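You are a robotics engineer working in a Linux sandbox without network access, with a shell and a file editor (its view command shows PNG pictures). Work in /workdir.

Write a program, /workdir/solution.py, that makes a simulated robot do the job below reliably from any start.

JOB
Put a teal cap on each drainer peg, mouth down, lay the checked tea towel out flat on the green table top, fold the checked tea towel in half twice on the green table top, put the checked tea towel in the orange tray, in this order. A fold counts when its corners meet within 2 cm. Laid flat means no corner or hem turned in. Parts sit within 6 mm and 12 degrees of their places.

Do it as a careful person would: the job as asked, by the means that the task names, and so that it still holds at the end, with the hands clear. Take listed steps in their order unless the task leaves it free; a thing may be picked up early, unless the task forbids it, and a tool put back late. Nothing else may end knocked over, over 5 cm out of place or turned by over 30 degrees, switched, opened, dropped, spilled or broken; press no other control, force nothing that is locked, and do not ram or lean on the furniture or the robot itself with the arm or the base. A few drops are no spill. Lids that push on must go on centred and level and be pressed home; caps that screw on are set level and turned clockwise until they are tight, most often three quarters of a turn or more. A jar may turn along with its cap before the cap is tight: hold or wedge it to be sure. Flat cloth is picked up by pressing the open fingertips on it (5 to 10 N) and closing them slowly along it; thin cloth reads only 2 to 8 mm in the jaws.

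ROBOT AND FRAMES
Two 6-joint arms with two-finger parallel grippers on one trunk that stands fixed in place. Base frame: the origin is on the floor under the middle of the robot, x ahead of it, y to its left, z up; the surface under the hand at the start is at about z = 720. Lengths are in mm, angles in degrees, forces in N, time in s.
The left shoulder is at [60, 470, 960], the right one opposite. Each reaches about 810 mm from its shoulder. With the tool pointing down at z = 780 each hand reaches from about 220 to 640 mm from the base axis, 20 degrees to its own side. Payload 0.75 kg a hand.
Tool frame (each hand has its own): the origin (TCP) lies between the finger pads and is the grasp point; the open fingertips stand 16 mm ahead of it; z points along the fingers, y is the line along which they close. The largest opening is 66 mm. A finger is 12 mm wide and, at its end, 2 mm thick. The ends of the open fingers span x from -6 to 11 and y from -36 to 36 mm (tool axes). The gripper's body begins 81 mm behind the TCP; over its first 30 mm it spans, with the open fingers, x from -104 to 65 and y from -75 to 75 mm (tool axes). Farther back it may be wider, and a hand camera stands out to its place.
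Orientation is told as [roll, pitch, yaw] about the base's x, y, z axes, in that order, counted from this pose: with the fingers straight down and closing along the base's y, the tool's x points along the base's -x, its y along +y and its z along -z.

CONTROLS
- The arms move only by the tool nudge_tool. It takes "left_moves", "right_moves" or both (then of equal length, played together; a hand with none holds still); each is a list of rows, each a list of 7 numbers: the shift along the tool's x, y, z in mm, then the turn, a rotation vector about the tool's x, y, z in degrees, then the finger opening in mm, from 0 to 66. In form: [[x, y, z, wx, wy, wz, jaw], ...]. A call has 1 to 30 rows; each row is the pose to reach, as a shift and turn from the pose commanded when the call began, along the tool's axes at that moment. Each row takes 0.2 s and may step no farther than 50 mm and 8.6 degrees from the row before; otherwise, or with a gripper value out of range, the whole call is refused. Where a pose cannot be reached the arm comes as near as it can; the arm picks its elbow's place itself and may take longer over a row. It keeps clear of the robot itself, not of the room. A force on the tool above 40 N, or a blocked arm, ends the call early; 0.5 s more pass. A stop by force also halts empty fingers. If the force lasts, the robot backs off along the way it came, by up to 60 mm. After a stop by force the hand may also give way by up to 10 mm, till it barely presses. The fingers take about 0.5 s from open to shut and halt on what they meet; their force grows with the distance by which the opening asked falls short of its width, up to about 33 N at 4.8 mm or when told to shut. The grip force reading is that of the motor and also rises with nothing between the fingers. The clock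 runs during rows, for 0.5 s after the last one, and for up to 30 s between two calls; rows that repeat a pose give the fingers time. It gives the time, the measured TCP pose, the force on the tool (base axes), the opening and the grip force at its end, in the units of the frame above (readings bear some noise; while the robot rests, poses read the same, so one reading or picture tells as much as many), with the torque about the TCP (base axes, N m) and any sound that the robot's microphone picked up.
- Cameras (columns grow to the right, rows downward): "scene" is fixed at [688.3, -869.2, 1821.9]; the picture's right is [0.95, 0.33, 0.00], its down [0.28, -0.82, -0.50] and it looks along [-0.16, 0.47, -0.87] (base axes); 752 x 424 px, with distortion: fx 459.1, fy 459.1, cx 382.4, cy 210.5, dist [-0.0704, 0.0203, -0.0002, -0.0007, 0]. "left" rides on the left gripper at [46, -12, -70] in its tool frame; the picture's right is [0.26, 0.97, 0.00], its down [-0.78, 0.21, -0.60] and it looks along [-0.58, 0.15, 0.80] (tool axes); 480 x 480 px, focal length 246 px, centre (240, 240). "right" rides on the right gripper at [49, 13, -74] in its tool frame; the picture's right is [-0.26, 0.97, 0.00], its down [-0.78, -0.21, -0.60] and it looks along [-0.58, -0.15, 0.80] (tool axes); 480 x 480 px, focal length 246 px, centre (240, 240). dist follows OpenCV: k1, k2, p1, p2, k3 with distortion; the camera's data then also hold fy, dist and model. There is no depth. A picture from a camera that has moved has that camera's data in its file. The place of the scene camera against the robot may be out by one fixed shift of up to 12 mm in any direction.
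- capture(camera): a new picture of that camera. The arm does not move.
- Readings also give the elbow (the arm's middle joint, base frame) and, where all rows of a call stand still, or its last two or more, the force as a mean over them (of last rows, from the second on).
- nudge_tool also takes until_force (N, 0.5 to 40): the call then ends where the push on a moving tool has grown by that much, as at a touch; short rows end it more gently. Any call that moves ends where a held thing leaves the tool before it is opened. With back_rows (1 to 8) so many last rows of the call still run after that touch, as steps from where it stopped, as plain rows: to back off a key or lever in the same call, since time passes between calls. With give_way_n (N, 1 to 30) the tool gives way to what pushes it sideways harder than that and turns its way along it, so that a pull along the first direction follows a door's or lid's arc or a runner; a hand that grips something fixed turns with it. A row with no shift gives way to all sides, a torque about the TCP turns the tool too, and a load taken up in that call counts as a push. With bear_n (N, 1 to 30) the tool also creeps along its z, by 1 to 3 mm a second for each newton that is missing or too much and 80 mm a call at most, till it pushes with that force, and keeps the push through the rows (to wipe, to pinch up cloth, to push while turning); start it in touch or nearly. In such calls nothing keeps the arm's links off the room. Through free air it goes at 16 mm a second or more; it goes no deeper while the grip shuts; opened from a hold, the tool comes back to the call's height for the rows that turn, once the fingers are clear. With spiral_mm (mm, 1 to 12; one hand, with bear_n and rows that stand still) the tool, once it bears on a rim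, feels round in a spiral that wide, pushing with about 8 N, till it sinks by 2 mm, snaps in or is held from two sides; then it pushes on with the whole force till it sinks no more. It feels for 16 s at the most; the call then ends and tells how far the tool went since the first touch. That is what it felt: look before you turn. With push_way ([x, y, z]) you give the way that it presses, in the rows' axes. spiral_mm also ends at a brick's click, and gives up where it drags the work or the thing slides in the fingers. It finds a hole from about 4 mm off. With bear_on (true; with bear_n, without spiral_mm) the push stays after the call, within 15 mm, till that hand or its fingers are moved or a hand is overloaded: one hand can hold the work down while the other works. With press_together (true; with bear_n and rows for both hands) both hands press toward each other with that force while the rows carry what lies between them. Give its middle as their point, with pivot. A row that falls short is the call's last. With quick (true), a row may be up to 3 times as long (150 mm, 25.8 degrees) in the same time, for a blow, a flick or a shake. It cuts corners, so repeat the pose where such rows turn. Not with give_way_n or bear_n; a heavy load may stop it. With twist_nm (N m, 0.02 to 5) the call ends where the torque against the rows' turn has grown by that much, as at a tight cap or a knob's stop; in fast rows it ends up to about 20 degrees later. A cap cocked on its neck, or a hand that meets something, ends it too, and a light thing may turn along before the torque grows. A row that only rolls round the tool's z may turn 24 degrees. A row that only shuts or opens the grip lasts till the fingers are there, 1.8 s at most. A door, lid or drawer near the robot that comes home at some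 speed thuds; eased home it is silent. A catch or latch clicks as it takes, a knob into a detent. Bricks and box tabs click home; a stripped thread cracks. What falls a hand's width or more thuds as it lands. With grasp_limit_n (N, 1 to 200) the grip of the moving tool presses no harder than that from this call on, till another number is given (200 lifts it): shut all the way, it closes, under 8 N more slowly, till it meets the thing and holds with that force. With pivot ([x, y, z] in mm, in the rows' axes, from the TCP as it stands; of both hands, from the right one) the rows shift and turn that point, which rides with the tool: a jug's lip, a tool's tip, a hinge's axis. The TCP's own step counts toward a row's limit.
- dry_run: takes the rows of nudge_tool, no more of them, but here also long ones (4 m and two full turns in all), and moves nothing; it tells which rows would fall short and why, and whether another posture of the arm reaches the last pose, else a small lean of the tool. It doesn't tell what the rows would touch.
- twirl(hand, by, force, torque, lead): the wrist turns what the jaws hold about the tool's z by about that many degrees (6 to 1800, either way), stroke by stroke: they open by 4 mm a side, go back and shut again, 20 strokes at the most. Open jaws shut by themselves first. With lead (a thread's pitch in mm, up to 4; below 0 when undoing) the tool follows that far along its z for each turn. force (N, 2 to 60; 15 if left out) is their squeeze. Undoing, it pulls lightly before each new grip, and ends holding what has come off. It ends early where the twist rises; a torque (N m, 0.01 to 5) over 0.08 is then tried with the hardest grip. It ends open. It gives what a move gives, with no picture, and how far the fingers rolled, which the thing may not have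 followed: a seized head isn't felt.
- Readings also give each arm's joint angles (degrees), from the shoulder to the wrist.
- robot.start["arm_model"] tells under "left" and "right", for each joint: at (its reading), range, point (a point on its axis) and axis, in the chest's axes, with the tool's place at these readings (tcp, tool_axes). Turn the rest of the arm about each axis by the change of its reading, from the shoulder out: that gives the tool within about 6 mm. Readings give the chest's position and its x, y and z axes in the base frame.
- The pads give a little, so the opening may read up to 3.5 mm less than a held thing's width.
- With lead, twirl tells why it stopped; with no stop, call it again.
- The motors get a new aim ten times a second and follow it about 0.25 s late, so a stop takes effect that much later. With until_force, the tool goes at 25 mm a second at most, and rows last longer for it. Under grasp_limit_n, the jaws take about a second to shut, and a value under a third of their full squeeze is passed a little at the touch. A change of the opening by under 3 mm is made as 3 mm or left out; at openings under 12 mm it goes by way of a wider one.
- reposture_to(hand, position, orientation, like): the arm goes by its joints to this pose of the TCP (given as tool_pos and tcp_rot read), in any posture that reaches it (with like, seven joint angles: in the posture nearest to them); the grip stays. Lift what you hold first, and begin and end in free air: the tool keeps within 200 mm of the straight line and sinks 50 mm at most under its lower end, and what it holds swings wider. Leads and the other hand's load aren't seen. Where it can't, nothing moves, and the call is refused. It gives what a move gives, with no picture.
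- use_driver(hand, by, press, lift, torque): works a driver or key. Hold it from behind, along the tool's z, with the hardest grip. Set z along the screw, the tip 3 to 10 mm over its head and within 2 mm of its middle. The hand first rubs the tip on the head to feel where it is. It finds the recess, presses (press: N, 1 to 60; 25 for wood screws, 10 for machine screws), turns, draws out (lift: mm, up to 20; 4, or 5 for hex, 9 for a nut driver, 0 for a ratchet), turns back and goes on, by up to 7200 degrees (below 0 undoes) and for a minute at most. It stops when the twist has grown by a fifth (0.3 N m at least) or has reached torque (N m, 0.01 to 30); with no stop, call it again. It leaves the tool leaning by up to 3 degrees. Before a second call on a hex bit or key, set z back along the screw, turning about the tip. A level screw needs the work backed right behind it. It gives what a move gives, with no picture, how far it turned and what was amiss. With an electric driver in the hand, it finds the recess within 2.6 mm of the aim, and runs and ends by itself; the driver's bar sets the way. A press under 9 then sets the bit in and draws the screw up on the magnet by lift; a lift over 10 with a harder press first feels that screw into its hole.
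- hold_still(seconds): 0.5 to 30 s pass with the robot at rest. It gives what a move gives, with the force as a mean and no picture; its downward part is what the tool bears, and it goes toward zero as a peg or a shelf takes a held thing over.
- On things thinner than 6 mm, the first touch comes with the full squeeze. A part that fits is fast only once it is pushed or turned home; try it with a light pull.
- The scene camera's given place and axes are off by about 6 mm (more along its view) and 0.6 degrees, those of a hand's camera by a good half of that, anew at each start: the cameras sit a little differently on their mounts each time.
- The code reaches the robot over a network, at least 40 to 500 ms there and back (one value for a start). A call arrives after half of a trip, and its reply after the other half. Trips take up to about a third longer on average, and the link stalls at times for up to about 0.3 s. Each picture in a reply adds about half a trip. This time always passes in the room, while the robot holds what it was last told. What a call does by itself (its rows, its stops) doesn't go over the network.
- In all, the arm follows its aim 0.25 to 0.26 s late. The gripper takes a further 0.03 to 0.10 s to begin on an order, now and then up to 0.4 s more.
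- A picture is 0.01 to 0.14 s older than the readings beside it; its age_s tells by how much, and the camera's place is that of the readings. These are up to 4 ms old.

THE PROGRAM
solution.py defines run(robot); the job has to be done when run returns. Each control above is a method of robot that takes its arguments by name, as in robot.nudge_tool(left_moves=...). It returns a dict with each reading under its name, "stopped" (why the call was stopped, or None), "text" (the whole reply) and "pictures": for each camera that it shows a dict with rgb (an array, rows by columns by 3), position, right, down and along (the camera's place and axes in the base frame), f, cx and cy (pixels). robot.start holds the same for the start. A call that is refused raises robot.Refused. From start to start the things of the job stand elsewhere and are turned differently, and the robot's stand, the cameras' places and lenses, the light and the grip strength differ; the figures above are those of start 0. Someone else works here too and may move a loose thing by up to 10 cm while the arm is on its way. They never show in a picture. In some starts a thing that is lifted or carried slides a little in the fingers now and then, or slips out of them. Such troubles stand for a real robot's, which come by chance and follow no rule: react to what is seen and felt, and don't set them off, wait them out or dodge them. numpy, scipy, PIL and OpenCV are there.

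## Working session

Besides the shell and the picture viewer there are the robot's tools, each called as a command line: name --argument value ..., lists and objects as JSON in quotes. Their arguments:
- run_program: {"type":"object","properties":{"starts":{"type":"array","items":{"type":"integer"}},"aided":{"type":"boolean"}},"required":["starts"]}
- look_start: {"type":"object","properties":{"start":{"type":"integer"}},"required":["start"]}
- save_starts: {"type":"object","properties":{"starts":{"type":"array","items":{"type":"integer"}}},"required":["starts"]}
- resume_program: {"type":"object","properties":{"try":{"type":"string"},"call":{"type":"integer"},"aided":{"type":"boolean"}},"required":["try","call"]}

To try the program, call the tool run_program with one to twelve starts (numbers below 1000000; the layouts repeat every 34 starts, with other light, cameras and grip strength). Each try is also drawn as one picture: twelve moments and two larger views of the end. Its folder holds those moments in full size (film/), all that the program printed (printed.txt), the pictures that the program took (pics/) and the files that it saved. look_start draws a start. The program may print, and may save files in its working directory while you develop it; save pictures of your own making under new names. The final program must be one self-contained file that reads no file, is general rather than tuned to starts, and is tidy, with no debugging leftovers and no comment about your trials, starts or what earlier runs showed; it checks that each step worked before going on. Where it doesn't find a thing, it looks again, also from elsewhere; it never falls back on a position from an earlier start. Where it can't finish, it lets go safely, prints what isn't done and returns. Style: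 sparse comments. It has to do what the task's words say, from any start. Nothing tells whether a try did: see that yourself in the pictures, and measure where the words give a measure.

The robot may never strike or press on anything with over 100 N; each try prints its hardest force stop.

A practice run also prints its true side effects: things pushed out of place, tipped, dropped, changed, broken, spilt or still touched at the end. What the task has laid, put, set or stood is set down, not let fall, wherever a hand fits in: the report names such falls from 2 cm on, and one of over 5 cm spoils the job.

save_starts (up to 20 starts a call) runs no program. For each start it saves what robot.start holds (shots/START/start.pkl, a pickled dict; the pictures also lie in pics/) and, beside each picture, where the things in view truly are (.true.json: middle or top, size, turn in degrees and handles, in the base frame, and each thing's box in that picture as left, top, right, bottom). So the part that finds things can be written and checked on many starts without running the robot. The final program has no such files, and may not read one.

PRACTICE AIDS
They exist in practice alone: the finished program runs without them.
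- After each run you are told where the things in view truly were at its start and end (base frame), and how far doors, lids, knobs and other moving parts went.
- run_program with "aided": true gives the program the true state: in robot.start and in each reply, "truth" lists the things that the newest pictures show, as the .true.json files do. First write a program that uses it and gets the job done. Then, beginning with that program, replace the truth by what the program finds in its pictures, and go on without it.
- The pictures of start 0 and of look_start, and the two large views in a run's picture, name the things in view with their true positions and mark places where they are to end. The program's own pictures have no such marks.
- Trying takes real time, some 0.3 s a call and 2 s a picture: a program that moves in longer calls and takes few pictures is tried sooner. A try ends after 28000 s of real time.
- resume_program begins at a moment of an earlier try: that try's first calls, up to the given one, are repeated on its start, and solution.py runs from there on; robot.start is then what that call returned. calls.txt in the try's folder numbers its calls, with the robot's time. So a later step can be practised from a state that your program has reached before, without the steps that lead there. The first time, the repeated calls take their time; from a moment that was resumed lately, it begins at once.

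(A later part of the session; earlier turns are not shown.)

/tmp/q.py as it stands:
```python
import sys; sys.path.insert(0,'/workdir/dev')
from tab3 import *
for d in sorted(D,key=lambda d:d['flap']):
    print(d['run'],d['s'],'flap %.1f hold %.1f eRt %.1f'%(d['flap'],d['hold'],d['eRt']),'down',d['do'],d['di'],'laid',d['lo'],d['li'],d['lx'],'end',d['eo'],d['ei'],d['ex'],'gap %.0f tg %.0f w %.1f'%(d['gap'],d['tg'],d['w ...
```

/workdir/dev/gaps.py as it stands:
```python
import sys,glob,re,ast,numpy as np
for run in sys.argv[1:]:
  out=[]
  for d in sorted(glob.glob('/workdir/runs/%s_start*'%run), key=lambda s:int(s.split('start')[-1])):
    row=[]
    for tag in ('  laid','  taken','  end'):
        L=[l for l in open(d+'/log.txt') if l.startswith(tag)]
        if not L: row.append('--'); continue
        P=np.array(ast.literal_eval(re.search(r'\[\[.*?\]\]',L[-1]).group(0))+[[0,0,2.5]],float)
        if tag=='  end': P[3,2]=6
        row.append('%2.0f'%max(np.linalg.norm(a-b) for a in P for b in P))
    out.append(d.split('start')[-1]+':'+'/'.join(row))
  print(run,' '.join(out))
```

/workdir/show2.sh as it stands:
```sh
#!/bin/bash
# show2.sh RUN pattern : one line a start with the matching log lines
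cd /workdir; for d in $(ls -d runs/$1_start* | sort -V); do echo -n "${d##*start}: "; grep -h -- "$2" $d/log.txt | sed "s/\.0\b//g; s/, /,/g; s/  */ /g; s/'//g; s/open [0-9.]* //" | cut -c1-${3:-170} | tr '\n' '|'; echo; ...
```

run_program --starts '[260,261,262,263,264,265,266,267,268,269,270,271]' --aided true

```text
start 260: the program ran to its end; ended at 542 s after 309 calls; force stops 0; side effects: none; picture: runs/068_start260/film.png
truly, at the start (base frame, mm): teal bottle cap middle [335.0, -518.0, 734.0], turned -90.0 degrees; teal bottle cap middle [325.0, -459.0, 734.0], turned -40.0 degrees; teal bottle cap middle [335.0, -400.0, 734.0], turned 10.0 degrees; teal bottle cap middle [325.0, -341.0, 734.0], turned 60.0 degrees; teal bottle cap middle [335.0, -282.0, 734.0], turned 110.0 degrees; checked tea towel middle [455.0, 212.0, 720.0], its own corners [[240.0, 19.0, 721.0], [698.0, 85.0, 722.0], [664.0, 400.0, 721.0], [226.0, 333.0, 688.0]], 100% lying open; green table top top [548.0, -200.0, 720.0], turned -90.0 degrees; orange tray top [613.0, -400.0, 724.0], turned 0.0 degrees; cap drainer middle [420.0, -400.0, 746.0], turned 0.0 degrees; draining board middle [378.0, -400.0, 724.0], turned 0.0 degrees; orange tray middle [613.0, -400.0, 735.0], turned 0.0 degrees; folded yellow t-shirt middle [471.0, -688.0, 751.0], turned -89.0 degrees; folded yellow t-shirt middle [469.0, -685.0, 730.0], turned -91.0 degrees
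truly, at the end (base frame, mm): teal bottle cap middle [420.0, -501.0, 759.0], turned -90.0 degrees; teal bottle cap middle [418.0, -450.0, 759.0], turned -41.0 degrees; teal bottle cap middle [421.0, -400.0, 759.0], turned 10.0 degrees; teal bottle cap middle [422.0, -349.0, 759.0], turned 61.0 degrees; teal bottle cap middle [418.0, -300.0, 759.0], turned 109.0 degrees; checked tea towel middle [617.0, -397.0, 729.0], its own corners [[541.0, -279.0, 726.0], [544.0, -290.0, 728.0], [539.0, -289.0, 730.0], [537.0, -294.0, 725.0]], 26% lying open; green table top top [548.0, -200.0, 720.0], turned -90.0 degrees; orange tray top [613.0, -400.0, 724.0], turned 0.0 degrees; draining board middle [378.0, -400.0, 724.0], turned 0.0 degrees; cap drainer middle [420.0, -400.0, 746.0], turned 0.0 degrees; orange tray middle [613.0, -400.0, 735.0], turned 0.0 degrees; folded yellow t-shirt middle [471.0, -688.0, 751.0], turned -89.0 degrees; folded yellow t-shirt middle [469.0, -685.0, 730.0], turned -91.0 degrees
The job is done.

start 261: the program ran to its end; ended at 468 s after 331 calls; force stops 0; side effects: none; picture: runs/068_start261/film.png
truly, at the start (base frame, mm): teal bottle cap middle [285.0, -468.0, 734.0], turned -90.0 degrees; teal bottle cap middle [275.0, -409.0, 734.0], turned -40.0 degrees; teal bottle cap middle [285.0, -350.0, 734.0], turned 10.0 degrees; teal bottle cap middle [275.0, -291.0, 734.0], turned 60.0 degrees; teal bottle cap middle [285.0, -232.0, 734.0], turned 110.0 degrees; checked tea towel middle [405.0, 234.0, 720.0], its own corners [[173.0, 145.0, 662.0], [575.0, 20.0, 722.0], [672.0, 321.0, 721.0], [226.0, 445.0, 721.0]], 100% lying open; green table top top [498.0, -150.0, 720.0], turned -90.0 degrees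; orange tray top [563.0, -350.0, 724.0], turned 0.0 degrees; cap drainer middle [370.0, -350.0, 746.0], turned 0.0 degrees; draining board middle [328.0, -350.0, 724.0], turned 0.0 degrees; orange tray middle [563.0, -350.0, 735.0], turned 0.0 degrees; folded yellow t-shirt middle [421.0, -638.0, 751.0], turned -89.0 degrees; folded yellow t-shirt middle [419.0, -635.0, 730.0], turned -91.0 degrees
truly, at the end (base frame, mm): teal bottle cap middle [370.0, -449.0, 759.0], turned -90.0 degrees; teal bottle cap middle [368.0, -400.0, 759.0], turned -41.0 degrees; teal bottle cap middle [370.0, -349.0, 759.0], turned 10.0 degrees; teal bottle cap middle [368.0, -301.0, 759.0], turned 67.0 degrees; teal bottle cap middle [369.0, -251.0, 759.0], turned 110.0 degrees; checked tea towel middle [561.0, -361.0, 728.0], its own corners [[479.0, -249.0, 726.0], [485.0, -256.0, 728.0], [480.0, -256.0, 730.0], [479.0, -258.0, 725.0]], 26% lying open; green table top top [498.0, -150.0, 720.0], turned -90.0 degrees; orange tray top [563.0, -350.0, 724.0], turned 0.0 degrees; cap drainer middle [370.0, -350.0, 746.0], turned 0.0 degrees; draining board middle [328.0, -350.0, 724.0], turned 0.0 degrees; folded yellow t-shirt middle [421.0, -638.0, 751.0], turned -89.0 degrees; folded yellow t-shirt middle [419.0, -635.0, 730.0], turned -91.0 degrees; orange tray middle [563.0, -350.0, 735.0], turned 0.0 degrees
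The job is done.

start 262: the program ran to its end; ended at 502 s after 338 calls; force stops 0; side effects: none; picture: runs/068_start262/film.png
truly, at the start (base frame, mm): teal bottle cap middle [335.0, -518.0, 734.0], turned -90.0 degrees; teal bottle cap middle [325.0, -459.0, 734.0], turned -40.0 degrees; teal bottle cap middle [335.0, -400.0, 734.0], turned 10.0 degrees; teal bottle cap middle [325.0, -341.0, 734.0], turned 60.0 degrees; teal bottle cap middle [335.0, -282.0, 734.0], turned 110.0 degrees; checked tea towel middle [437.0, 209.0, 719.0], its own corners [[229.0, 123.0, 641.0], [603.0, -8.0, 722.0], [704.0, 292.0, 721.0], [259.0, 422.0, 717.0]], 99% lying open; green table top top [548.0, -200.0, 720.0], turned -90.0 degrees; orange tray top [613.0, -400.0, 724.0], turned 0.0 degrees; cap drainer middle [420.0, -400.0, 746.0], turned 0.0 degrees; draining board middle [378.0, -400.0, 724.0], turned 0.0 degrees; orange tray middle [613.0, -400.0, 735.0], turned 0.0 degrees; folded yellow t-shirt middle [471.0, -688.0, 751.0], turned -89.0 degrees; folded yellow t-shirt middle [469.0, -685.0, 730.0], turned -91.0 degrees
truly, at the end (base frame, mm): teal bottle cap middle [419.0, -501.0, 759.0], turned -90.0 degrees; teal bottle cap middle [419.0, -449.0, 759.0], turned -42.0 degrees; teal bottle cap middle [417.0, -400.0, 759.0], turned 10.0 degrees; teal bottle cap middle [419.0, -348.0, 759.0], turned 59.0 degrees; teal bottle cap middle [420.0, -299.0, 759.0], turned 110.0 degrees; checked tea towel middle [614.0, -404.0, 728.0], its own corners [[542.0, -279.0, 725.0], [543.0, -302.0, 728.0], [542.0, -292.0, 729.0], [539.0, -296.0, 725.0]], 27% lying open; green table top top [548.0, -200.0, 720.0], turned -90.0 degrees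; orange tray top [613.0, -400.0, 724.0], turned 0.0 degrees; draining board middle [378.0, -400.0, 724.0], turned 0.0 degrees; cap drainer middle [420.0, -400.0, 746.0], turned 0.0 degrees; orange tray middle [613.0, -400.0, 735.0], turned 0.0 degrees; folded yellow t-shirt middle [471.0, -688.0, 751.0], turned -89.0 degrees; door lever middle [189.0, 722.0, 1021.0], turned to -0.0 degrees (shut 0.0, open 40.0); folded yellow t-shirt middle [469.0, -685.0, 730.0], turned -91.0 degrees
truly, parts that move: door lever turns from 0 (shut) to 40 (open) degrees: -0 at the start, -0 to -0 on the way, -0 at the end
The job is done.

start 263: the program ran to its end; ended at 586 s after 323 calls; force stops 0; side effects: none; picture: runs/068_start263/film.png
truly, at the start (base frame, mm): teal bottle cap middle [285.0, -468.0, 734.0], turned -90.0 degrees; teal bottle cap middle [275.0, -409.0, 734.0], turned -40.0 degrees; teal bottle cap middle [285.0, -350.0, 734.0], turned 10.0 degrees; teal bottle cap middle [275.0, -291.0, 734.0], turned 60.0 degrees; teal bottle cap middle [285.0, -232.0, 734.0], turned 110.0 degrees; checked tea towel middle [390.0, 204.0, 719.0], its own corners [[178.0, 77.0, 660.0], [587.0, 15.0, 722.0], [641.0, 327.0, 721.0], [184.0, 388.0, 715.0]], 100% lying open; green table top top [498.0, -150.0, 720.0], turned -90.0 degrees; orange tray top [563.0, -350.0, 724.0], turned 0.0 degrees; cap drainer middle [370.0, -350.0, 746.0], turned 0.0 degrees; draining board middle [328.0, -350.0, 724.0], turned 0.0 degrees; orange tray middle [563.0, -350.0, 735.0], turned 0.0 degrees; folded yellow t-shirt middle [421.0, -638.0, 751.0], turned -89.0 degrees; folded yellow t-shirt middle [419.0, -635.0, 730.0], turned -91.0 degrees
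truly, at the end (base frame, mm): teal bottle cap middle [369.0, -450.0, 759.0], turned -90.0 degrees; teal bottle cap middle [370.0, -399.0, 759.0], turned -40.0 degrees; teal bottle cap middle [368.0, -350.0, 759.0], turned 10.0 degrees; teal bottle cap middle [372.0, -298.0, 759.0], turned 60.0 degrees; teal bottle cap middle [370.0, -250.0, 759.0], turned 111.0 degrees; checked tea towel middle [561.0, -357.0, 728.0], its own corners [[499.0, -231.0, 726.0], [495.0, -245.0, 728.0], [493.0, -242.0, 730.0], [495.0, -245.0, 725.0]], 27% lying open; green table top top [498.0, -150.0, 720.0], turned -90.0 degrees; orange tray top [563.0, -350.0, 724.0], turned 0.0 degrees; cap drainer middle [370.0, -350.0, 746.0], turned 0.0 degrees; draining board middle [328.0, -350.0, 724.0], turned 0.0 degrees; folded yellow t-shirt middle [421.0, -638.0, 751.0], turned -89.0 degrees; folded yellow t-shirt middle [419.0, -635.0, 730.0], turned -91.0 degrees; orange tray middle [563.0, -350.0, 735.0], turned 0.0 degrees
The job is done.

start 264: the program ran to its end; ended at 525 s after 327 calls; force stops 0; side effects: none; picture: runs/068_start264/film.png
truly, at the start (base frame, mm): teal bottle cap middle [285.0, -468.0, 734.0], turned -90.0 degrees; teal bottle cap middle [275.0, -409.0, 734.0], turned -40.0 degrees; teal bottle cap middle [285.0, -350.0, 734.0], turned 10.0 degrees; teal bottle cap middle [275.0, -291.0, 734.0], turned 60.0 degrees; teal bottle cap middle [285.0, -232.0, 734.0], turned 110.0 degrees; checked tea towel middle [398.0, 240.0, 719.0], its own corners [[175.0, 172.0, 649.0], [551.0, 13.0, 722.0], [671.0, 306.0, 721.0], [236.0, 464.0, 720.0]], 100% lying open; green table top top [498.0, -150.0, 720.0], turned -90.0 degrees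; orange tray top [563.0, -350.0, 724.0], turned 0.0 degrees; cap drainer middle [370.0, -350.0, 746.0], turned 0.0 degrees; draining board middle [328.0, -350.0, 724.0], turned 0.0 degrees; folded yellow t-shirt middle [421.0, -638.0, 751.0], turned -89.0 degrees; orange tray middle [563.0, -350.0, 735.0], turned 0.0 degrees; folded yellow t-shirt middle [419.0, -635.0, 730.0], turned -91.0 degrees
truly, at the end (base frame, mm): teal bottle cap middle [371.0, -450.0, 759.0], turned -91.0 degrees; teal bottle cap middle [369.0, -401.0, 759.0], turned -40.0 degrees; teal bottle cap middle [370.0, -350.0, 759.0], turned 10.0 degrees; teal bottle cap middle [370.0, -301.0, 759.0], turned 60.0 degrees; teal bottle cap middle [369.0, -250.0, 759.0], turned 110.0 degrees; checked tea towel middle [567.0, -345.0, 728.0], its own corners [[501.0, -221.0, 725.0], [498.0, -233.0, 728.0], [489.0, -236.0, 730.0], [498.0, -237.0, 725.0]], 27% lying open; green table top top [498.0, -150.0, 720.0], turned -90.0 degrees; orange tray top [563.0, -350.0, 724.0], turned 0.0 degrees; cap drainer middle [370.0, -350.0, 746.0], turned 0.0 degrees; draining board middle [328.0, -350.0, 724.0], turned 0.0 degrees; folded yellow t-shirt middle [421.0, -638.0, 751.0], turned -89.0 degrees; folded yellow t-shirt middle [419.0, -635.0, 730.0], turned -91.0 degrees; orange tray middle [563.0, -350.0, 735.0], turned 0.0 degrees
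The job is done.

start 265: the program ran to its end; ended at 588 s after 330 calls; force stops 0; side effects: none; picture: runs/068_start265/film.png
truly, at the start (base frame, mm): teal bottle cap middle [285.0, -468.0, 734.0], turned -90.0 degrees; teal bottle cap middle [275.0, -409.0, 734.0], turned -40.0 degrees; teal bottle cap middle [285.0, -350.0, 734.0], turned 10.0 degrees; teal bottle cap middle [275.0, -291.0, 734.0], turned 60.0 degrees; teal bottle cap middle [285.0, -232.0, 734.0], turned 110.0 degrees; checked tea towel middle [391.0, 251.0, 719.0], its own corners [[180.0, 104.0, 671.0], [603.0, 79.0, 722.0], [632.0, 394.0, 721.0], [177.0, 418.0, 703.0]], 100% lying open; green table top top [498.0, -150.0, 720.0], turned -90.0 degrees; orange tray top [563.0, -350.0, 724.0], turned 0.0 degrees; cap drainer middle [370.0, -350.0, 746.0], turned 0.0 degrees; draining board middle [328.0, -350.0, 724.0], turned 0.0 degrees; folded yellow t-shirt middle [421.0, -638.0, 751.0], turned -89.0 degrees; folded yellow t-shirt middle [419.0, -635.0, 730.0], turned -91.0 degrees; orange tray middle [563.0, -350.0, 735.0], turned 0.0 degrees
truly, at the end (base frame, mm): teal bottle cap middle [368.0, -450.0, 759.0], turned -91.0 degrees; teal bottle cap middle [368.0, -400.0, 759.0], turned -42.0 degrees; teal bottle cap middle [369.0, -352.0, 759.0], turned 10.0 degrees; teal bottle cap middle [368.0, -300.0, 759.0], turned 62.0 degrees; teal bottle cap middle [369.0, -250.0, 759.0], turned 111.0 degrees; checked tea towel middle [566.0, -351.0, 728.0], its own corners [[485.0, -236.0, 726.0], [487.0, -249.0, 728.0], [481.0, -248.0, 730.0], [484.0, -251.0, 725.0]], 26% lying open; orange tray top [563.0, -350.0, 724.0], turned 0.0 degrees; cap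 drainer middle [370.0, -350.0, 746.0], turned 0.0 degrees; draining board middle [328.0, -350.0, 724.0], turned 0.0 degrees; folded yellow t-shirt middle [421.0, -638.0, 751.0], turned -89.0 degrees; folded yellow t-shirt middle [419.0, -635.0, 730.0], turned -91.0 degrees; orange tray middle [563.0, -350.0, 735.0], turned 0.0 degrees
The job is done.

start 266: the program ran to its end; ended at 477 s after 315 calls; force stops 0; side effects: none; picture: runs/068_start266/film.png
truly, at the start (base frame, mm): teal bottle cap middle [335.0, -518.0, 734.0], turned -90.0 degrees; teal bottle cap middle [325.0, -459.0, 734.0], turned -40.0 degrees; teal bottle cap middle [335.0, -400.0, 734.0], turned 10.0 degrees; teal bottle cap middle [325.0, -341.0, 734.0], turned 60.0 degrees; teal bottle cap middle [335.0, -282.0, 734.0], turned 110.0 degrees; checked tea towel middle [485.0, 167.0, 721.0], its own corners [[268.0, -24.0, 721.0], [727.0, 38.0, 722.0], [696.0, 353.0, 721.0], [237.0, 291.0, 720.0]], 100% lying open; green table top top [548.0, -200.0, 720.0], turned -90.0 degrees; orange tray top [613.0, -400.0, 724.0], turned 0.0 degrees; draining board middle [378.0, -400.0, 724.0], turned 0.0 degrees; cap drainer middle [420.0, -400.0, 746.0], turned 0.0 degrees; orange tray middle [613.0, -400.0, 735.0], turned 0.0 degrees
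truly, at the end (base frame, mm): teal bottle cap middle [423.0, -500.0, 759.0], turned -90.0 degrees; teal bottle cap middle [422.0, -450.0, 759.0], turned -40.0 degrees; teal bottle cap middle [421.0, -400.0, 759.0], turned 10.0 degrees; teal bottle cap middle [420.0, -350.0, 759.0], turned 60.0 degrees; teal bottle cap middle [420.0, -298.0, 759.0], turned 111.0 degrees; checked tea towel middle [611.0, -419.0, 728.0], its own corners [[542.0, -304.0, 725.0], [531.0, -312.0, 726.0], [531.0, -303.0, 728.0], [541.0, -321.0, 725.0]], 27% lying open; green table top top [548.0, -200.0, 720.0], turned -90.0 degrees; orange tray top [613.0, -400.0, 724.0], turned 0.0 degrees; draining board middle [378.0, -400.0, 724.0], turned 0.0 degrees; cap drainer middle [420.0, -400.0, 746.0], turned 0.0 degrees; orange tray middle [613.0, -400.0, 735.0], turned 0.0 degrees; folded yellow t-shirt middle [471.0, -688.0, 751.0], turned -89.0 degrees; folded yellow t-shirt middle [469.0, -685.0, 730.0], turned -91.0 degrees
The job is done.

start 267: the program ran to its end; ended at 484 s after 332 calls; force stops 0; side effects: none; picture: runs/068_start267/film.png
truly, at the start (base frame, mm): teal bottle cap middle [335.0, -518.0, 734.0], turned -90.0 degrees; teal bottle cap middle [325.0, -459.0, 734.0], turned -40.0 degrees; teal bottle cap middle [335.0, -400.0, 734.0], turned 10.0 degrees; teal bottle cap middle [325.0, -341.0, 734.0], turned 60.0 degrees; teal bottle cap middle [335.0, -282.0, 734.0], turned 110.0 degrees; checked tea towel middle [456.0, 208.0, 720.0], its own corners [[224.0, 43.0, 705.0], [681.0, 52.0, 722.0], [687.0, 368.0, 721.0], [226.0, 359.0, 712.0]], 100% lying open; green table top top [548.0, -200.0, 720.0], turned -90.0 degrees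; orange tray top [613.0, -400.0, 724.0], turned 0.0 degrees; cap drainer middle [420.0, -400.0, 746.0], turned 0.0 degrees; draining board middle [378.0, -400.0, 724.0], turned 0.0 degrees; folded yellow t-shirt middle [471.0, -688.0, 751.0], turned -89.0 degrees; folded yellow t-shirt middle [469.0, -685.0, 730.0], turned -91.0 degrees; orange tray middle [613.0, -400.0, 735.0], turned 0.0 degrees
truly, at the end (base frame, mm): teal bottle cap middle [420.0, -501.0, 759.0], turned -90.0 degrees; teal bottle cap middle [422.0, -450.0, 759.0], turned -31.0 degrees; teal bottle cap middle [420.0, -399.0, 759.0], turned 10.0 degrees; teal bottle cap middle [420.0, -350.0, 759.0], turned 60.0 degrees; teal bottle cap middle [421.0, -298.0, 759.0], turned 110.0 degrees; checked tea towel middle [619.0, -419.0, 728.0], its own corners [[546.0, -299.0, 725.0], [548.0, -311.0, 728.0], [543.0, -308.0, 729.0], [545.0, -314.0, 725.0]], 26% lying open; green table top top [548.0, -200.0, 720.0], turned -90.0 degrees; orange tray top [613.0, -400.0, 724.0], turned 0.0 degrees; draining board middle [378.0, -400.0, 724.0], turned 0.0 degrees; cap drainer middle [420.0, -400.0, 746.0], turned 0.0 degrees; orange tray middle [613.0, -400.0, 735.0], turned 0.0 degrees; folded yellow t-shirt middle [471.0, -688.0, 751.0], turned -89.0 degrees; folded yellow t-shirt middle [469.0, -685.0, 730.0], turned -91.0 degrees
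The job is done.

start 268: the program ran to its end; ended at 716 s after 481 calls; force stops 0; side effects: none; picture: runs/068_start268/film.png
truly, at the start (base frame, mm): teal bottle cap middle [335.0, -518.0, 734.0], turned -90.0 degrees; teal bottle cap middle [325.0, -459.0, 734.0], turned -40.0 degrees; teal bottle cap middle [335.0, -400.0, 734.0], turned 10.0 degrees; teal bottle cap middle [325.0, -341.0, 734.0], turned 60.0 degrees; teal bottle cap middle [335.0, -282.0, 734.0], turned 110.0 degrees; checked tea towel middle [460.0, 200.0, 720.0], its own corners [[220.0, 91.0, 676.0], [645.0, -2.0, 722.0], [720.0, 306.0, 721.0], [267.0, 398.0, 721.0]], 100% lying open; green table top top [548.0, -200.0, 720.0], turned -90.0 degrees; orange tray top [613.0, -400.0, 724.0], turned 0.0 degrees; draining board middle [378.0, -400.0, 724.0], turned 0.0 degrees; cap drainer middle [420.0, -400.0, 746.0], turned 0.0 degrees; orange tray middle [613.0, -400.0, 735.0], turned 0.0 degrees
truly, at the end (base frame, mm): teal bottle cap middle [419.0, -500.0, 759.0], turned -90.0 degrees; teal bottle cap middle [421.0, -451.0, 759.0], turned -41.0 degrees; teal bottle cap middle [420.0, -399.0, 759.0], turned 9.0 degrees; teal bottle cap middle [418.0, -350.0, 759.0], turned 60.0 degrees; teal bottle cap middle [423.0, -298.0, 759.0], turned 114.0 degrees; checked tea towel middle [612.0, -411.0, 728.0], its own corners [[545.0, -296.0, 725.0], [540.0, -296.0, 726.0], [536.0, -293.0, 728.0], [543.0, -311.0, 725.0]], 27% lying open; green table top top [548.0, -200.0, 720.0], turned -90.0 degrees; orange tray top [613.0, -400.0, 724.0], turned 0.0 degrees; draining board middle [378.0, -400.0, 724.0], turned 0.0 degrees; cap drainer middle [420.0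, -400.0, 746.0], turned 0.0 degrees; orange tray middle [613.0, -400.0, 735.0], turned 0.0 degrees; folded yellow t-shirt middle [471.0, -688.0, 751.0], turned -89.0 degrees; folded yellow t-shirt middle [469.0, -685.0, 730.0], turned -91.0 degrees
The job is done.

start 269: the program ran to its end; ended at 513 s after 325 calls; force stops 0; side effects: none; picture: runs/068_start269/film.png
truly, at the start (base frame, mm): teal bottle cap middle [285.0, -468.0, 734.0], turned -90.0 degrees; teal bottle cap middle [275.0, -409.0, 734.0], turned -40.0 degrees; teal bottle cap middle [285.0, -350.0, 734.0], turned 10.0 degrees; teal bottle cap middle [275.0, -291.0, 734.0], turned 60.0 degrees; teal bottle cap middle [285.0, -232.0, 734.0], turned 110.0 degrees; checked tea towel middle [446.0, 260.0, 721.0], its own corners [[183.0, 140.0, 720.0], [639.0, 66.0, 722.0], [702.0, 376.0, 721.0], [245.0, 450.0, 721.0]], 100% lying open; green table top top [498.0, -150.0, 720.0], turned -90.0 degrees; orange tray top [563.0, -350.0, 724.0], turned 0.0 degrees; cap drainer middle [370.0, -350.0, 746.0], turned 0.0 degrees; draining board middle [328.0, -350.0, 724.0], turned 0.0 degrees; orange tray middle [563.0, -350.0, 735.0], turned 0.0 degrees; folded yellow t-shirt middle [421.0, -638.0, 751.0], turned -89.0 degrees; folded yellow t-shirt middle [419.0, -635.0, 730.0], turned -91.0 degrees
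truly, at the end (base frame, mm): teal bottle cap middle [370.0, -450.0, 759.0], turned -90.0 degrees; teal bottle cap middle [370.0, -402.0, 759.0], turned -40.0 degrees; teal bottle cap middle [369.0, -350.0, 759.0], turned 10.0 degrees; teal bottle cap middle [371.0, -299.0, 759.0], turned 60.0 degrees; teal bottle cap middle [370.0, -248.0, 759.0], turned 110.0 degrees; checked tea towel middle [560.0, -357.0, 728.0], its own corners [[478.0, -247.0, 726.0], [477.0, -256.0, 728.0], [473.0, -256.0, 729.0], [479.0, -256.0, 725.0]], 27% lying open; green table top top [498.0, -150.0, 720.0], turned -90.0 degrees; orange tray top [563.0, -350.0, 724.0], turned 0.0 degrees; cap drainer middle [370.0, -350.0, 746.0], turned 0.0 degrees; draining board middle [328.0, -350.0, 724.0], turned 0.0 degrees; folded yellow t-shirt middle [421.0, -638.0, 751.0], turned -89.0 degrees; folded yellow t-shirt middle [419.0, -635.0, 730.0], turned -91.0 degrees; orange tray middle [563.0, -350.0, 735.0], turned 0.0 degrees; door lever middle [139.0, 772.0, 1021.0], turned to -0.0 degrees (shut 0.0, open 40.0)
truly, parts that move: door lever turns from 0 (shut) to 40 (open) degrees: -0 at the start, -0 to -0 on the way, -0 at the end
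The job is done.

start 270: the program ran to its end; ended at 598 s after 317 calls; force stops 0; side effects: none; picture: runs/068_start270/film.png
truly, at the start (base frame, mm): teal bottle cap middle [335.0, -518.0, 734.0], turned -90.0 degrees; teal bottle cap middle [325.0, -459.0, 734.0], turned -40.0 degrees; teal bottle cap middle [335.0, -400.0, 734.0], turned 10.0 degrees; teal bottle cap middle [325.0, -341.0, 734.0], turned 60.0 degrees; teal bottle cap middle [335.0, -282.0, 734.0], turned 110.0 degrees; checked tea towel middle [463.0, 194.0, 721.0], its own corners [[230.0, 24.0, 715.0], [691.0, 43.0, 722.0], [690.0, 359.0, 721.0], [229.0, 340.0, 715.0]], 100% lying open; green table top top [548.0, -200.0, 720.0], turned -90.0 degrees; orange tray top [613.0, -400.0, 724.0], turned 0.0 degrees; cap drainer middle [420.0, -400.0, 746.0], turned 0.0 degrees; draining board middle [378.0, -400.0, 724.0], turned 0.0 degrees; orange tray middle [613.0, -400.0, 735.0], turned 0.0 degrees; folded yellow t-shirt middle [471.0, -688.0, 751.0], turned -89.0 degrees; folded yellow t-shirt middle [469.0, -685.0, 730.0], turned -91.0 degrees
truly, at the end (base frame, mm): teal bottle cap middle [422.0, -499.0, 759.0], turned -90.0 degrees; teal bottle cap middle [421.0, -449.0, 759.0], turned -43.0 degrees; teal bottle cap middle [419.0, -399.0, 759.0], turned 10.0 degrees; teal bottle cap middle [418.0, -349.0, 759.0], turned 61.0 degrees; teal bottle cap middle [419.0, -300.0, 759.0], turned 109.0 degrees; checked tea towel middle [613.0, -406.0, 728.0], its own corners [[538.0, -289.0, 726.0], [535.0, -301.0, 728.0], [528.0, -302.0, 730.0], [537.0, -301.0, 725.0]], 27% lying open; green table top top [548.0, -200.0, 720.0], turned -90.0 degrees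; orange tray top [613.0, -400.0, 724.0], turned 0.0 degrees; draining board middle [378.0, -400.0, 724.0], turned 0.0 degrees; cap drainer middle [420.0, -400.0, 746.0], turned 0.0 degrees; orange tray middle [613.0, -400.0, 735.0], turned 0.0 degrees; folded yellow t-shirt middle [471.0, -688.0, 751.0], turned -89.0 degrees; folded yellow t-shirt middle [469.0, -685.0, 730.0], turned -91.0 degrees; door lever middle [189.0, 722.0, 1021.0], turned to -0.0 degrees (shut 0.0, open 40.0)
truly, parts that move: door lever turns from 0 (shut) to 40 (open) degrees: -0 at the start, -0 to -0 on the way, -0 at the end
The job is done.

start 271: the program ran to its end; ended at 505 s after 318 calls; force stops 0; side effects: none; picture: runs/068_start271/film.png
truly, at the start (base frame, mm): teal bottle cap middle [335.0, -518.0, 734.0], turned -90.0 degrees; teal bottle cap middle [325.0, -459.0, 734.0], turned -40.0 degrees; teal bottle cap middle [335.0, -400.0, 734.0], turned 10.0 degrees; teal bottle cap middle [325.0, -341.0, 734.0], turned 60.0 degrees; teal bottle cap middle [335.0, -282.0, 734.0], turned 110.0 degrees; checked tea towel middle [462.0, 138.0, 720.0], its own corners [[219.0, 21.0, 683.0], [654.0, -58.0, 722.0], [718.0, 252.0, 721.0], [262.0, 330.0, 721.0]], 100% lying open; green table top top [548.0, -200.0, 720.0], turned -90.0 degrees; orange tray top [613.0, -400.0, 724.0], turned 0.0 degrees; draining board middle [378.0, -400.0, 724.0], turned 0.0 degrees; cap drainer middle [420.0, -400.0, 746.0], turned 0.0 degrees; orange tray middle [613.0, -400.0, 735.0], turned 0.0 degrees
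truly, at the end (base frame, mm): teal bottle cap middle [420.0, -502.0, 759.0], turned -90.0 degrees; teal bottle cap middle [421.0, -450.0, 759.0], turned -40.0 degrees; teal bottle cap middle [420.0, -400.0, 759.0], turned 10.0 degrees; teal bottle cap middle [418.0, -350.0, 759.0], turned 61.0 degrees; teal bottle cap middle [418.0, -298.0, 759.0], turned 110.0 degrees; checked tea towel middle [618.0, -409.0, 728.0], its own corners [[549.0, -289.0, 726.0], [549.0, -298.0, 728.0], [543.0, -298.0, 730.0], [548.0, -299.0, 725.0]], 26% lying open; green table top top [548.0, -200.0, 720.0], turned -90.0 degrees; orange tray top [613.0, -400.0, 724.0], turned 0.0 degrees; draining board middle [378.0, -400.0, 724.0], turned 0.0 degrees; cap drainer middle [420.0, -400.0, 746.0], turned 0.0 degrees; orange tray middle [613.0, -400.0, 735.0], turned 0.0 degrees; folded yellow t-shirt middle [471.0, -688.0, 751.0], turned -89.0 degrees; folded yellow t-shirt middle [469.0, -685.0, 730.0], turned -91.0 degrees
The job is done.
```

```bash
cd /workdir && export OMP_NUM_THREADS=1 && python3 dev/gaps.py 068 && python3 /tmp/q.py | grep '^68' && ./show2.sh 068 'TROUBLE\|!!\|lifted\|taken' 110; for s in 262 266 264; do echo "== $s"; sed -n '/  lifted/,$p' runs/068_start$s/log.txt | grep -v "^ *f \|folds\|calibrate" | cut -c1-150 | sed 's/, /,/g' | head -20; done; echo; grep -v "^ *f \|calibrate" runs/068_start268/log.txt | cut -c1-160 | sed 's/, /,/g'
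```

```text
068 260:22/19/16 261:17/15/ 9 262:19/18/23 263:17/16/15 264:17/17/20 265:16/15/15 266:19/17/21 267:17/15/15 268:20/19/20 269:19/17/11 270:15/15/17 271:17/16/12
68 268 flap 22.5 hold 24.3 eRt -2.7 down 3 -7 laid 7 -2 2 end 3 0 9 gap 20 tg 19 w 10.0
68 266 flap 24.0 hold 25.5 eRt 5.5 down 1 -18 laid 6 -8 -1 end 1 -8 11 gap 21 tg 17 w 3.7
68 263 flap 25.3 hold 26.5 eRt 1.5 down 2 -17 laid 3 -13 -5 end -11 -14 6 gap 15 tg 15 w 2.4
68 270 flap 26.3 hold 27.3 eRt 0.8 down 0 -17 laid 1 -11 0 end -13 -12 10 gap 17 tg 15 w 4.4
68 262 flap 26.5 hold 27.5 eRt -0.9 down 0 -20 laid 2 -15 -9 end -13 -23 0 gap 23 tg 18 w 2.6
68 265 flap 27.2 hold 28.1 eRt -2.4 down 1 -18 laid 2 -13 -5 end -12 -13 4 gap 15 tg 15 w 2.8
68 260 flap 28.5 hold 29.1 eRt -3.2 down -1 -20 laid 5 -11 -9 end -10 -11 2 gap 16 tg 19 w 2.1
68 269 flap 29.3 hold 29.7 eRt 1.3 down -1 -10 laid 5 -5 -4 end -9 -9 5 gap 11 tg 17 w 3.6
68 271 flap 29.3 hold 29.7 eRt 1.9 down 0 -17 laid 4 -9 -6 end -9 -9 6 gap 12 tg 17 w 3.2
68 267 flap 29.7 hold 30.1 eRt 6.6 down 1 -17 laid 2 -14 -8 end -9 -12 3 gap 15 tg 15 w 3.5
68 264 flap 30.3 hold 30.5 eRt 0.6 down 2 -17 laid 4 -10 -1 end -15 -12 12 gap 20 tg 17 w 2.1
68 261 flap 31.6 hold 31.6 eRt 5.0 down 1 -12 laid 3 -6 -9 end -7 -7 -1 gap 9 tg 16 w 3.9
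260:  lifted [[4,-2,57],[18,-7,64]] flap 28.5 [26,5,-22] 235| taken [[3,-7,3],[-12,-3,4],[-13,3,1]] 2.1 [-129,614]|
261:  lifted [[0,-3,55],[11,-6,64]] flap 31.6 [29,5,-20] 254| taken [[4,-7,3],[-6,-6,4],[-10,-1,1]] 3.9 [-80,574]|
262:  lifted [[10,-3,59],[24,-6,67]] flap 26.5 [32,4,-17] 258| taken [[2,-6,3],[-15,-2,4],[-15,1,1]] 2.6 [-139,631]|
263:  lifted [[8,-2,60],[20,-6,66]] flap 25.3 [27,4,-24] 245| taken [[1,-3,3],[-13,2,4],[-14,1,1]] 2.4 [-92,567]|
264:  lifted [[4,-3,59],[17,-8,67]] flap 30.3 [29,7,-26] 251| taken [[4,0,2],[-10,3,4],[-13,-2,1]] 2.1 [-80,571]|
265:  lifted [[3,-2,54],[16,-9,63]] flap 27.2 [24,8,-21] 256| taken [[1,-4,3],[-14,-3,4],[-12,-1,1]] 2.8 [-80,561]|
266:  lifted [[10,-2,59],[23,-6,69]] flap 24 [22,9,-27] 235| taken [[5,1,2],[-8,7,3],[-12,-1,1]] 3.7 [-134,611]|
267:  lifted [[3,-3,57],[15,-9,66]] flap 29.7 [28,7,-23] 249| taken [[1,-6,3],[-13,-2,4],[-13,-2,1]] 3.5 [-132,617]|
268:  lifted [[16,2,62],[21,-3,65]] flap 15.5 [16,3,-28] 234| lifted [[20,-2,68],[17,-6,69]] flap 16.4 [13,1,-32] 288| lifted [[17,-2,67],[15,-7,69]] flap 15.6 [13,2,-32] 347| lifted [[6,-5,63],[11,-10,67]] flap 22.5 [27,3,-27] 404| taken [[6,3,2],[-1,4,2],[-13,0,1]] 10 [-129,619]|
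269:  lifted [[1,-7,60],[11,-11,65]] flap 29.3 [32,4,-22] 245| taken [[4,-3,3],[-5,-4,3],[-12,1,1]] 3.6 [-87,567]|
270:  !! 164 nudge_tool [stopped in row 8 (right hand): the held thing left the tool; the commanded pose is now the| lifted [[5,-1,59],[16,-6,65]] flap 26.3 [24,5,-25] 244| taken [[0,2,5],[-11,3,4],[-14,0,1]] 4.4 [-127,611]|
271:  lifted [[6,0,52],[17,-4,65]] flap 29.3 [23,10,-21] 234| taken [[3,-6,4],[-9,-1,4],[-12,-1,1]] 3.2 [-130,622]|
== 262
  lifted [[10,-3,59],[24,-6,67]] flap 26.5 [32,4,-17] 258
  high guess [3,1] found [2,-6] end [-3,-158]
  mirror [36.7,35.5,117.3] {'k': -1}
  low was [1,-6] found [2,1] u -19
  down [[0,-14,27],[-20,-15,33],[-15,0,1]] tip [-25,-31] swing -1
  open [[0,-12,25],[-19,-11,30],[-15,-1,1]]
  laid [[2,-9,3],[-15,-4,4],[-15,-1,1]]
284 inspect at [540,110,2] [[8,1,-1],[-7,2,2],[7,-8,1],[-7,5,-1]] open 0.27 top 35 max 19
291 inspect at [540,110,2] [[8,1,-1],[-7,2,2],[7,-8,1],[-7,5,-1]] open 0.27 top 35 max 19
304 inspect at [469,222,2] [[0,8,-1],[-2,-8,2],[7,6,1],[-4,-6,-1]] open 0.27 top 28 max 17
PACKET [-2,-6] 73 [[1,-7,3],[-15,-2,4],[-15,0,1]]
  scoop floor -0.9 miss [5.1,-3.3,-1.6] F [-7,-8,6] [[1,-7,3],[-15,-3,4],[-16,-1,1]]
  scoop floor -0.9 miss [-2.0,-2.9,-12.8] F [8,6,-9] [[2,-6,3],[-15,-2,4],[-15,1,1]]
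  taken [[2,-6,3],[-15,-2,4],[-15,1,1]] 2.6 [-139,631]
  rim [[-4,-6,4],[-18,-2,4],[-15,1,1]] 2.6 [-65,261]
  in [[-13,0,9],[-23,-1,8],[-17,3,5]] 2.6 [-69,111]
  end [[-13,0,9],[-23,-1,8],[-17,3,5]] 65.9 [-69,111] 0.9062252235011072 True
337 take_stock ([],0,[[419,-501,759],[419,-449,759],[417,-400,759],[419,-348,759],[420,-299,759]])
END 502.0 at [542,-292,7] [[0,13,-2],[2,-10,1],[0,0,2],[-2,-4,-2]] open 0.27 top 35 max 23
== 266
  lifted [[10,-2,59],[23,-6,69]] flap 24.0 [22,9,-27] 235
  high guess [-2,2] found [-4,6] end [-7,-157]
  mirror [30.7,36.3,108.6] {'k': -1}
  low was [-4,6] found [-5,1] u -18
  down [[1,-10,32],[-18,-8,33],[-13,-2,1]] tip [-31,-30] swing -1
  open [[2,-4,24],[-15,-3,29],[-13,-2,1]]
  laid [[6,-1,2],[-8,5,3],[-13,-2,1]]
262 inspect at [538,110,2] [[4,-2,-1],[-2,6,1],[8,-4,0],[-10,0,-1]] open 0.28 top 26 max 19
269 inspect at [538,110,2] [[4,-2,-1],[-2,6,1],[8,-4,0],[-10,0,-1]] open 0.28 top 26 max 19
282 inspect at [478,212,2] [[3,3,0],[-6,-2,1],[4,7,0],[-1,-9,-1]] open 0.27 top 26 max 17
PACKET [0,0] 69 [[4,0,2],[-8,7,3],[-13,-1,1]]
  scoop floor 3.4 miss [1.3,-1.0,0.3] F [-7,-7,4] [[4,0,2],[-8,7,3],[-12,-1,1]]
  scoop floor 3.4 miss [0.2,-1.4,-5.8] F [3,2,-7] [[4,0,2],[-8,7,3],[-12,-1,1]]
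  taken [[5,1,2],[-8,7,3],[-12,-1,1]] 3.7 [-134,611]
  rim [[7,1,1],[-7,6,2],[-13,-1,1]] 3.7 [-69,236]
  in [[1,10,8],[-8,11,6],[-17,1,5]] 3.9 [-75,90]
  end [[1,11,8],[-8,11,6],[-17,1,5]] 65.5 [-75,90] 1.062286409492304 True
314 take_stock ([],0,[[423,-500,759],[422,-450,759],[421,-400,759],[420,-350,759],[420,-298,759]])
END 477.1 at [536,-310,6] [[6,6,-1],[-5,-2,0],[-5,7,2],[5,-11,-1]] open 0.27 top 31 max 21
== 264
  lifted [[4,-3,59],[17,-8,67]] flap 30.3 [29,7,-26] 251
  high guess [1,-3] found [-3,-2] end [-12,-155]
  mirror [28.6,35.5,112.8] {'k': -1}
  low was [-3,-2] found [-2,0] u -24
  down [[2,-13,36],[-17,-10,33],[-13,-2,1]] tip [-33,-32] swing 2
  open [[2,-6,28],[-16,-5,29],[-13,-2,1]]
  laid [[4,-1,3],[-10,1,4],[-13,-2,1]]
276 inspect at [547,115,2] [[5,-2,-1],[-4,3,2],[8,-4,1],[-8,2,-1]] open 0.27 top 28 max 17
283 inspect at [547,115,2] [[5,-2,-1],[-4,3,2],[8,-4,1],[-8,2,-1]] open 0.27 top 28 max 17
296 inspect at [480,217,2] [[2,5,-1],[-4,-4,2],[2,8,0],[-2,-8,-1]] open 0.27 top 27 max 17
PACKET [-1,-4] 70 [[3,1,2],[-11,2,4],[-14,-1,1]]
  scoop floor -0.2 miss [1.8,-0.4,1.4] F [-6,-6,5] [[4,0,2],[-10,3,4],[-13,-2,1]]
  scoop floor -0.2 miss [-1.8,-2.2,-8.7] F [8,5,-8] [[4,0,2],[-10,3,4],[-13,-2,1]]
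  taken [[4,0,2],[-10,3,4],[-13,-2,1]] 2.1 [-80,571]
  rim [[-9,8,6],[-10,3,4],[-13,-1,1]] 2.1 [-73,262]
  in [[-15,12,10],[-12,3,8],[-16,3,5]] 2.1 [-65,118]
  end [[-15,12,10],[-12,3,8],[-16,3,5]] 66.0 [-65,118] 1.0553353200098423 True
326 take_stock ([],0,[[371,-450,759],[369,-401,759],[370,-350,759],[370,-301,759],[369,-250,759]])
END 524.9 at [496,-232,7] [[4,11,-2],[2,-1,1],[-8,-4,3],[2,-5,-2]] open 0.27 top 30 max 20

19 locate_tray [61.8,-200.1,-90.0]
125 take_stock ([],0,[[419,-500,759],[421,-451,759],[420,-399,759],[418,-350,759],[423,-298,759]])
130 inspect flat [463,198] top 4 [314,317,437,462,546,550]
147 inspect flat [453,74] top 4 [312,315,462,456,565,547]
151 inspect flat [453,74] top 4 [312,315,462,456,565,547]
151 folds 0
155 inspect flat [453,74] top 4 [312,315,462,456,565,547]
159 inspect flat [453,74] top 4 [312,315,462,456,565,547]
167 pinch [(4.8,[1,0,1,14]),(4.1,[0,0,1,10])]
176 inspect strip [474,77,2] 90 top 15 gaps [-12,0] [-13,-3] len 462
176 folds 1
180 inspect strip [474,77,2] 90 top 15 gaps [-12,0] [-13,-3] len 462
180 folds 1
184 inspect strip [474,77,2] 90 top 15 gaps [-12,0] [-13,-3] len 462
197 inspect strip [547,89,2] 161 top 16 gaps [-13,0] [-13,-2] len 462
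FOUND None theta -19 corner [1,0] bend [6,-147] [[0,0,1],[13,2,3]]
  scoop floor 0.7 miss [0.4,1.1,0.6] F [-3,-7,4] [[0,0,1],[13,2,3]]
  scoop floor 0.7 miss [-1.9,-1.5,-7.5] F [2,3,-6] [[0,0,1],[13,2,3]]
  crease [[0,0,1],[13,2,3]] 2.4
  raised [[0,-2,1],[12,1,3]] 65.8
  lead [[0,0,1],[-1,1,0],[-4,-4,-2]] [[21,3,30],[23,-4,32]]
  clamped [[20,5,27],[24,0,31]] 2.6
  lifted [[16,2,62],[21,-3,65]] flap 15.5 [16,3,-28] 234
  down [[-453,-6,35],[-449,-10,36],[-13,0,1]] tip [-438,-27] swing 180
  open [[-454,0,32],[-452,-2,35],[-13,0,1]]
  laid [[-468,5,1],[-461,6,5],[-13,0,1]]
248 inspect strip [549,93,2] 160 top 15 gaps [-13,0] [-7,-1] len 461
252 inspect strip [549,93,2] 160 top 15 gaps [-13,0] [-7,-1] len 461
FOUND None theta -20 corner [0,1] bend [-2,-152] [[0,0,1],[7,1,5]]
  scoop floor 0.1 miss [0.3,0.3,0.2] F [-2,-6,5] [[0,0,1],[7,1,5]]
  scoop floor 0.1 miss [0.1,-1.6,-6.0] F [1,-1,-7] [[0,0,1],[7,1,5]]
  crease [[-1,0,1],[6,1,4]] 2.0
  raised [[-3,-1,2],[6,-1,3]] 66.0
  lead [[1,-1,2],[-1,-1,0],[-5,-1,-3]] [[23,2,34],[20,-3,35]]
  clamped [[22,2,32],[20,-2,34]] 2.4
  lifted [[20,-2,68],[17,-6,69]] flap 16.4 [13,1,-32] 288
  down [[-443,-2,37],[-446,-8,40],[-12,0,1]] tip [-430,-27] swing 180
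  open [[-442,2,36],[-446,0,38],[-12,0,1]]
  laid [[-465,10,1],[-461,8,5],[-12,0,1]]
303 inspect strip [548,97,2] 158 top 15 gaps [-12,0] [-4,2] len 461
311 inspect strip [548,97,2] 158 top 15 gaps [-12,0] [-4,2] len 461
FOUND None theta -21 corner [0,-1] bend [-4,-155] [[0,0,1],[4,-2,5]]
  scoop floor 0.7 miss [0.4,0.4,0.6] F [-2,-8,4] [[0,0,1],[4,-2,4]]
  scoop floor 0.7 miss [-1.7,-2.9,-7.0] F [0,-2,-5] [[0,0,1],[4,-2,4]]
  crease [[-1,0,1],[4,-2,4]] 2.0
  raised [[-3,-1,2],[3,-4,4]] 66.0
  lead [[1,-1,1],[0,0,0],[-5,-3,-2]] [[25,-3,39],[22,-9,41]]
  clamped [[20,1,32],[18,-4,34]] 2.4
  lifted [[17,-2,67],[15,-7,69]] flap 15.6 [13,2,-32] 347
  down [[-445,0,37],[-446,-7,40],[-13,-1,1]] tip [-431,-26] swing 180
  open [[-443,4,35],[-447,1,36],[-13,-1,1]]
  laid [[-465,11,1],[-461,9,4],[-13,-1,1]]
362 inspect strip [548,100,2] 157 top 15 gaps [-13,-1] [-4,2] len 461
366 inspect strip [548,100,2] 157 top 15 gaps [-13,-1] [-4,2] len 461
FOUND None theta -23 corner [0,0] bend [-5,-155] [[0,0,1],[4,-2,4]]
  scoop floor 0.5 miss [2.0,0.3,1.7] F [-3,-8,4] [[0,0,1],[4,-2,3]]
  scoop floor 0.5 miss [0.3,-1.7,-5.1] F [0,-1,-6] [[0,0,1],[4,-2,4]]
  crease [[-1,0,1],[3,-2,3]] 2.0
  raised [[-2,-2,1],[3,-4,4]] 66.0
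  lead [[1,-1,2],[0,-1,0],[-2,1,-2]] [[7,2,19],[7,-4,21]]
  clamped [[8,-1,28],[13,-4,32]] 2.6
  lifted [[6,-5,63],[11,-10,67]] flap 22.5 [27,3,-27] 404
  high guess [6,7] found [-1,-3] end [-12,-158]
  mirror [25.0,35.2,109.1] {'k': -1}
  low was [-1,-3] found [-1,-1] u -28
  down [[3,-8,34],[-7,-7,30],[-12,-2,1]] tip [-26,-33] swing 6
  open [[4,-1,25],[-6,-1,25],[-12,-2,1]]
  laid [[7,2,3],[-2,4,2],[-12,-2,1]]
429 inspect at [548,116,2] [[1,-2,-1],[1,2,0],[8,-3,1],[-11,2,-1]] open 0.28 top 26 max 20
429 folds 2
436 inspect at [548,116,2] [[1,-2,-1],[1,2,0],[8,-3,1],[-11,2,-1]] open 0.28 top 26 max 20
450 inspect at [483,219,2] [[2,1,0],[-2,1,0],[1,8,0],[-2,-11,0]] open 0.27 top 26 max 19
PACKET [-1,-4] 71 [[6,3,2],[-1,4,2],[-13,0,1]]
  scoop floor 0.4 miss [0.4,0.5,1.4] F [-8,-8,5] [[6,3,2],[-1,4,2],[-12,-1,1]]
  scoop floor 0.4 miss [-1.4,-2.3,-8.9] F [7,6,-8] [[6,3,2],[-1,4,2],[-12,-1,1]]
  taken [[6,3,2],[-1,4,2],[-13,0,1]] 10.0 [-129,619]
  rim [[7,4,1],[-1,4,2],[-13,0,1]] 9.9 [-61,242]
  in [[2,9,7],[-1,5,6],[-16,2,5]] 9.9 [-70,101]
  end [[3,9,8],[0,5,6],[-15,2,5]] 65.6 [-70,101] 1.046354266342237 True
480 take_stock ([],0,[[419,-500,759],[421,-451,759],[420,-399,759],[418,-350,759],[423,-298,759]])
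END 715.5 at [541,-299,6] [[4,3,-1],[-1,3,0],[-5,6,2],[2,-12,-1]] open 0.27 top 31 max 20
```

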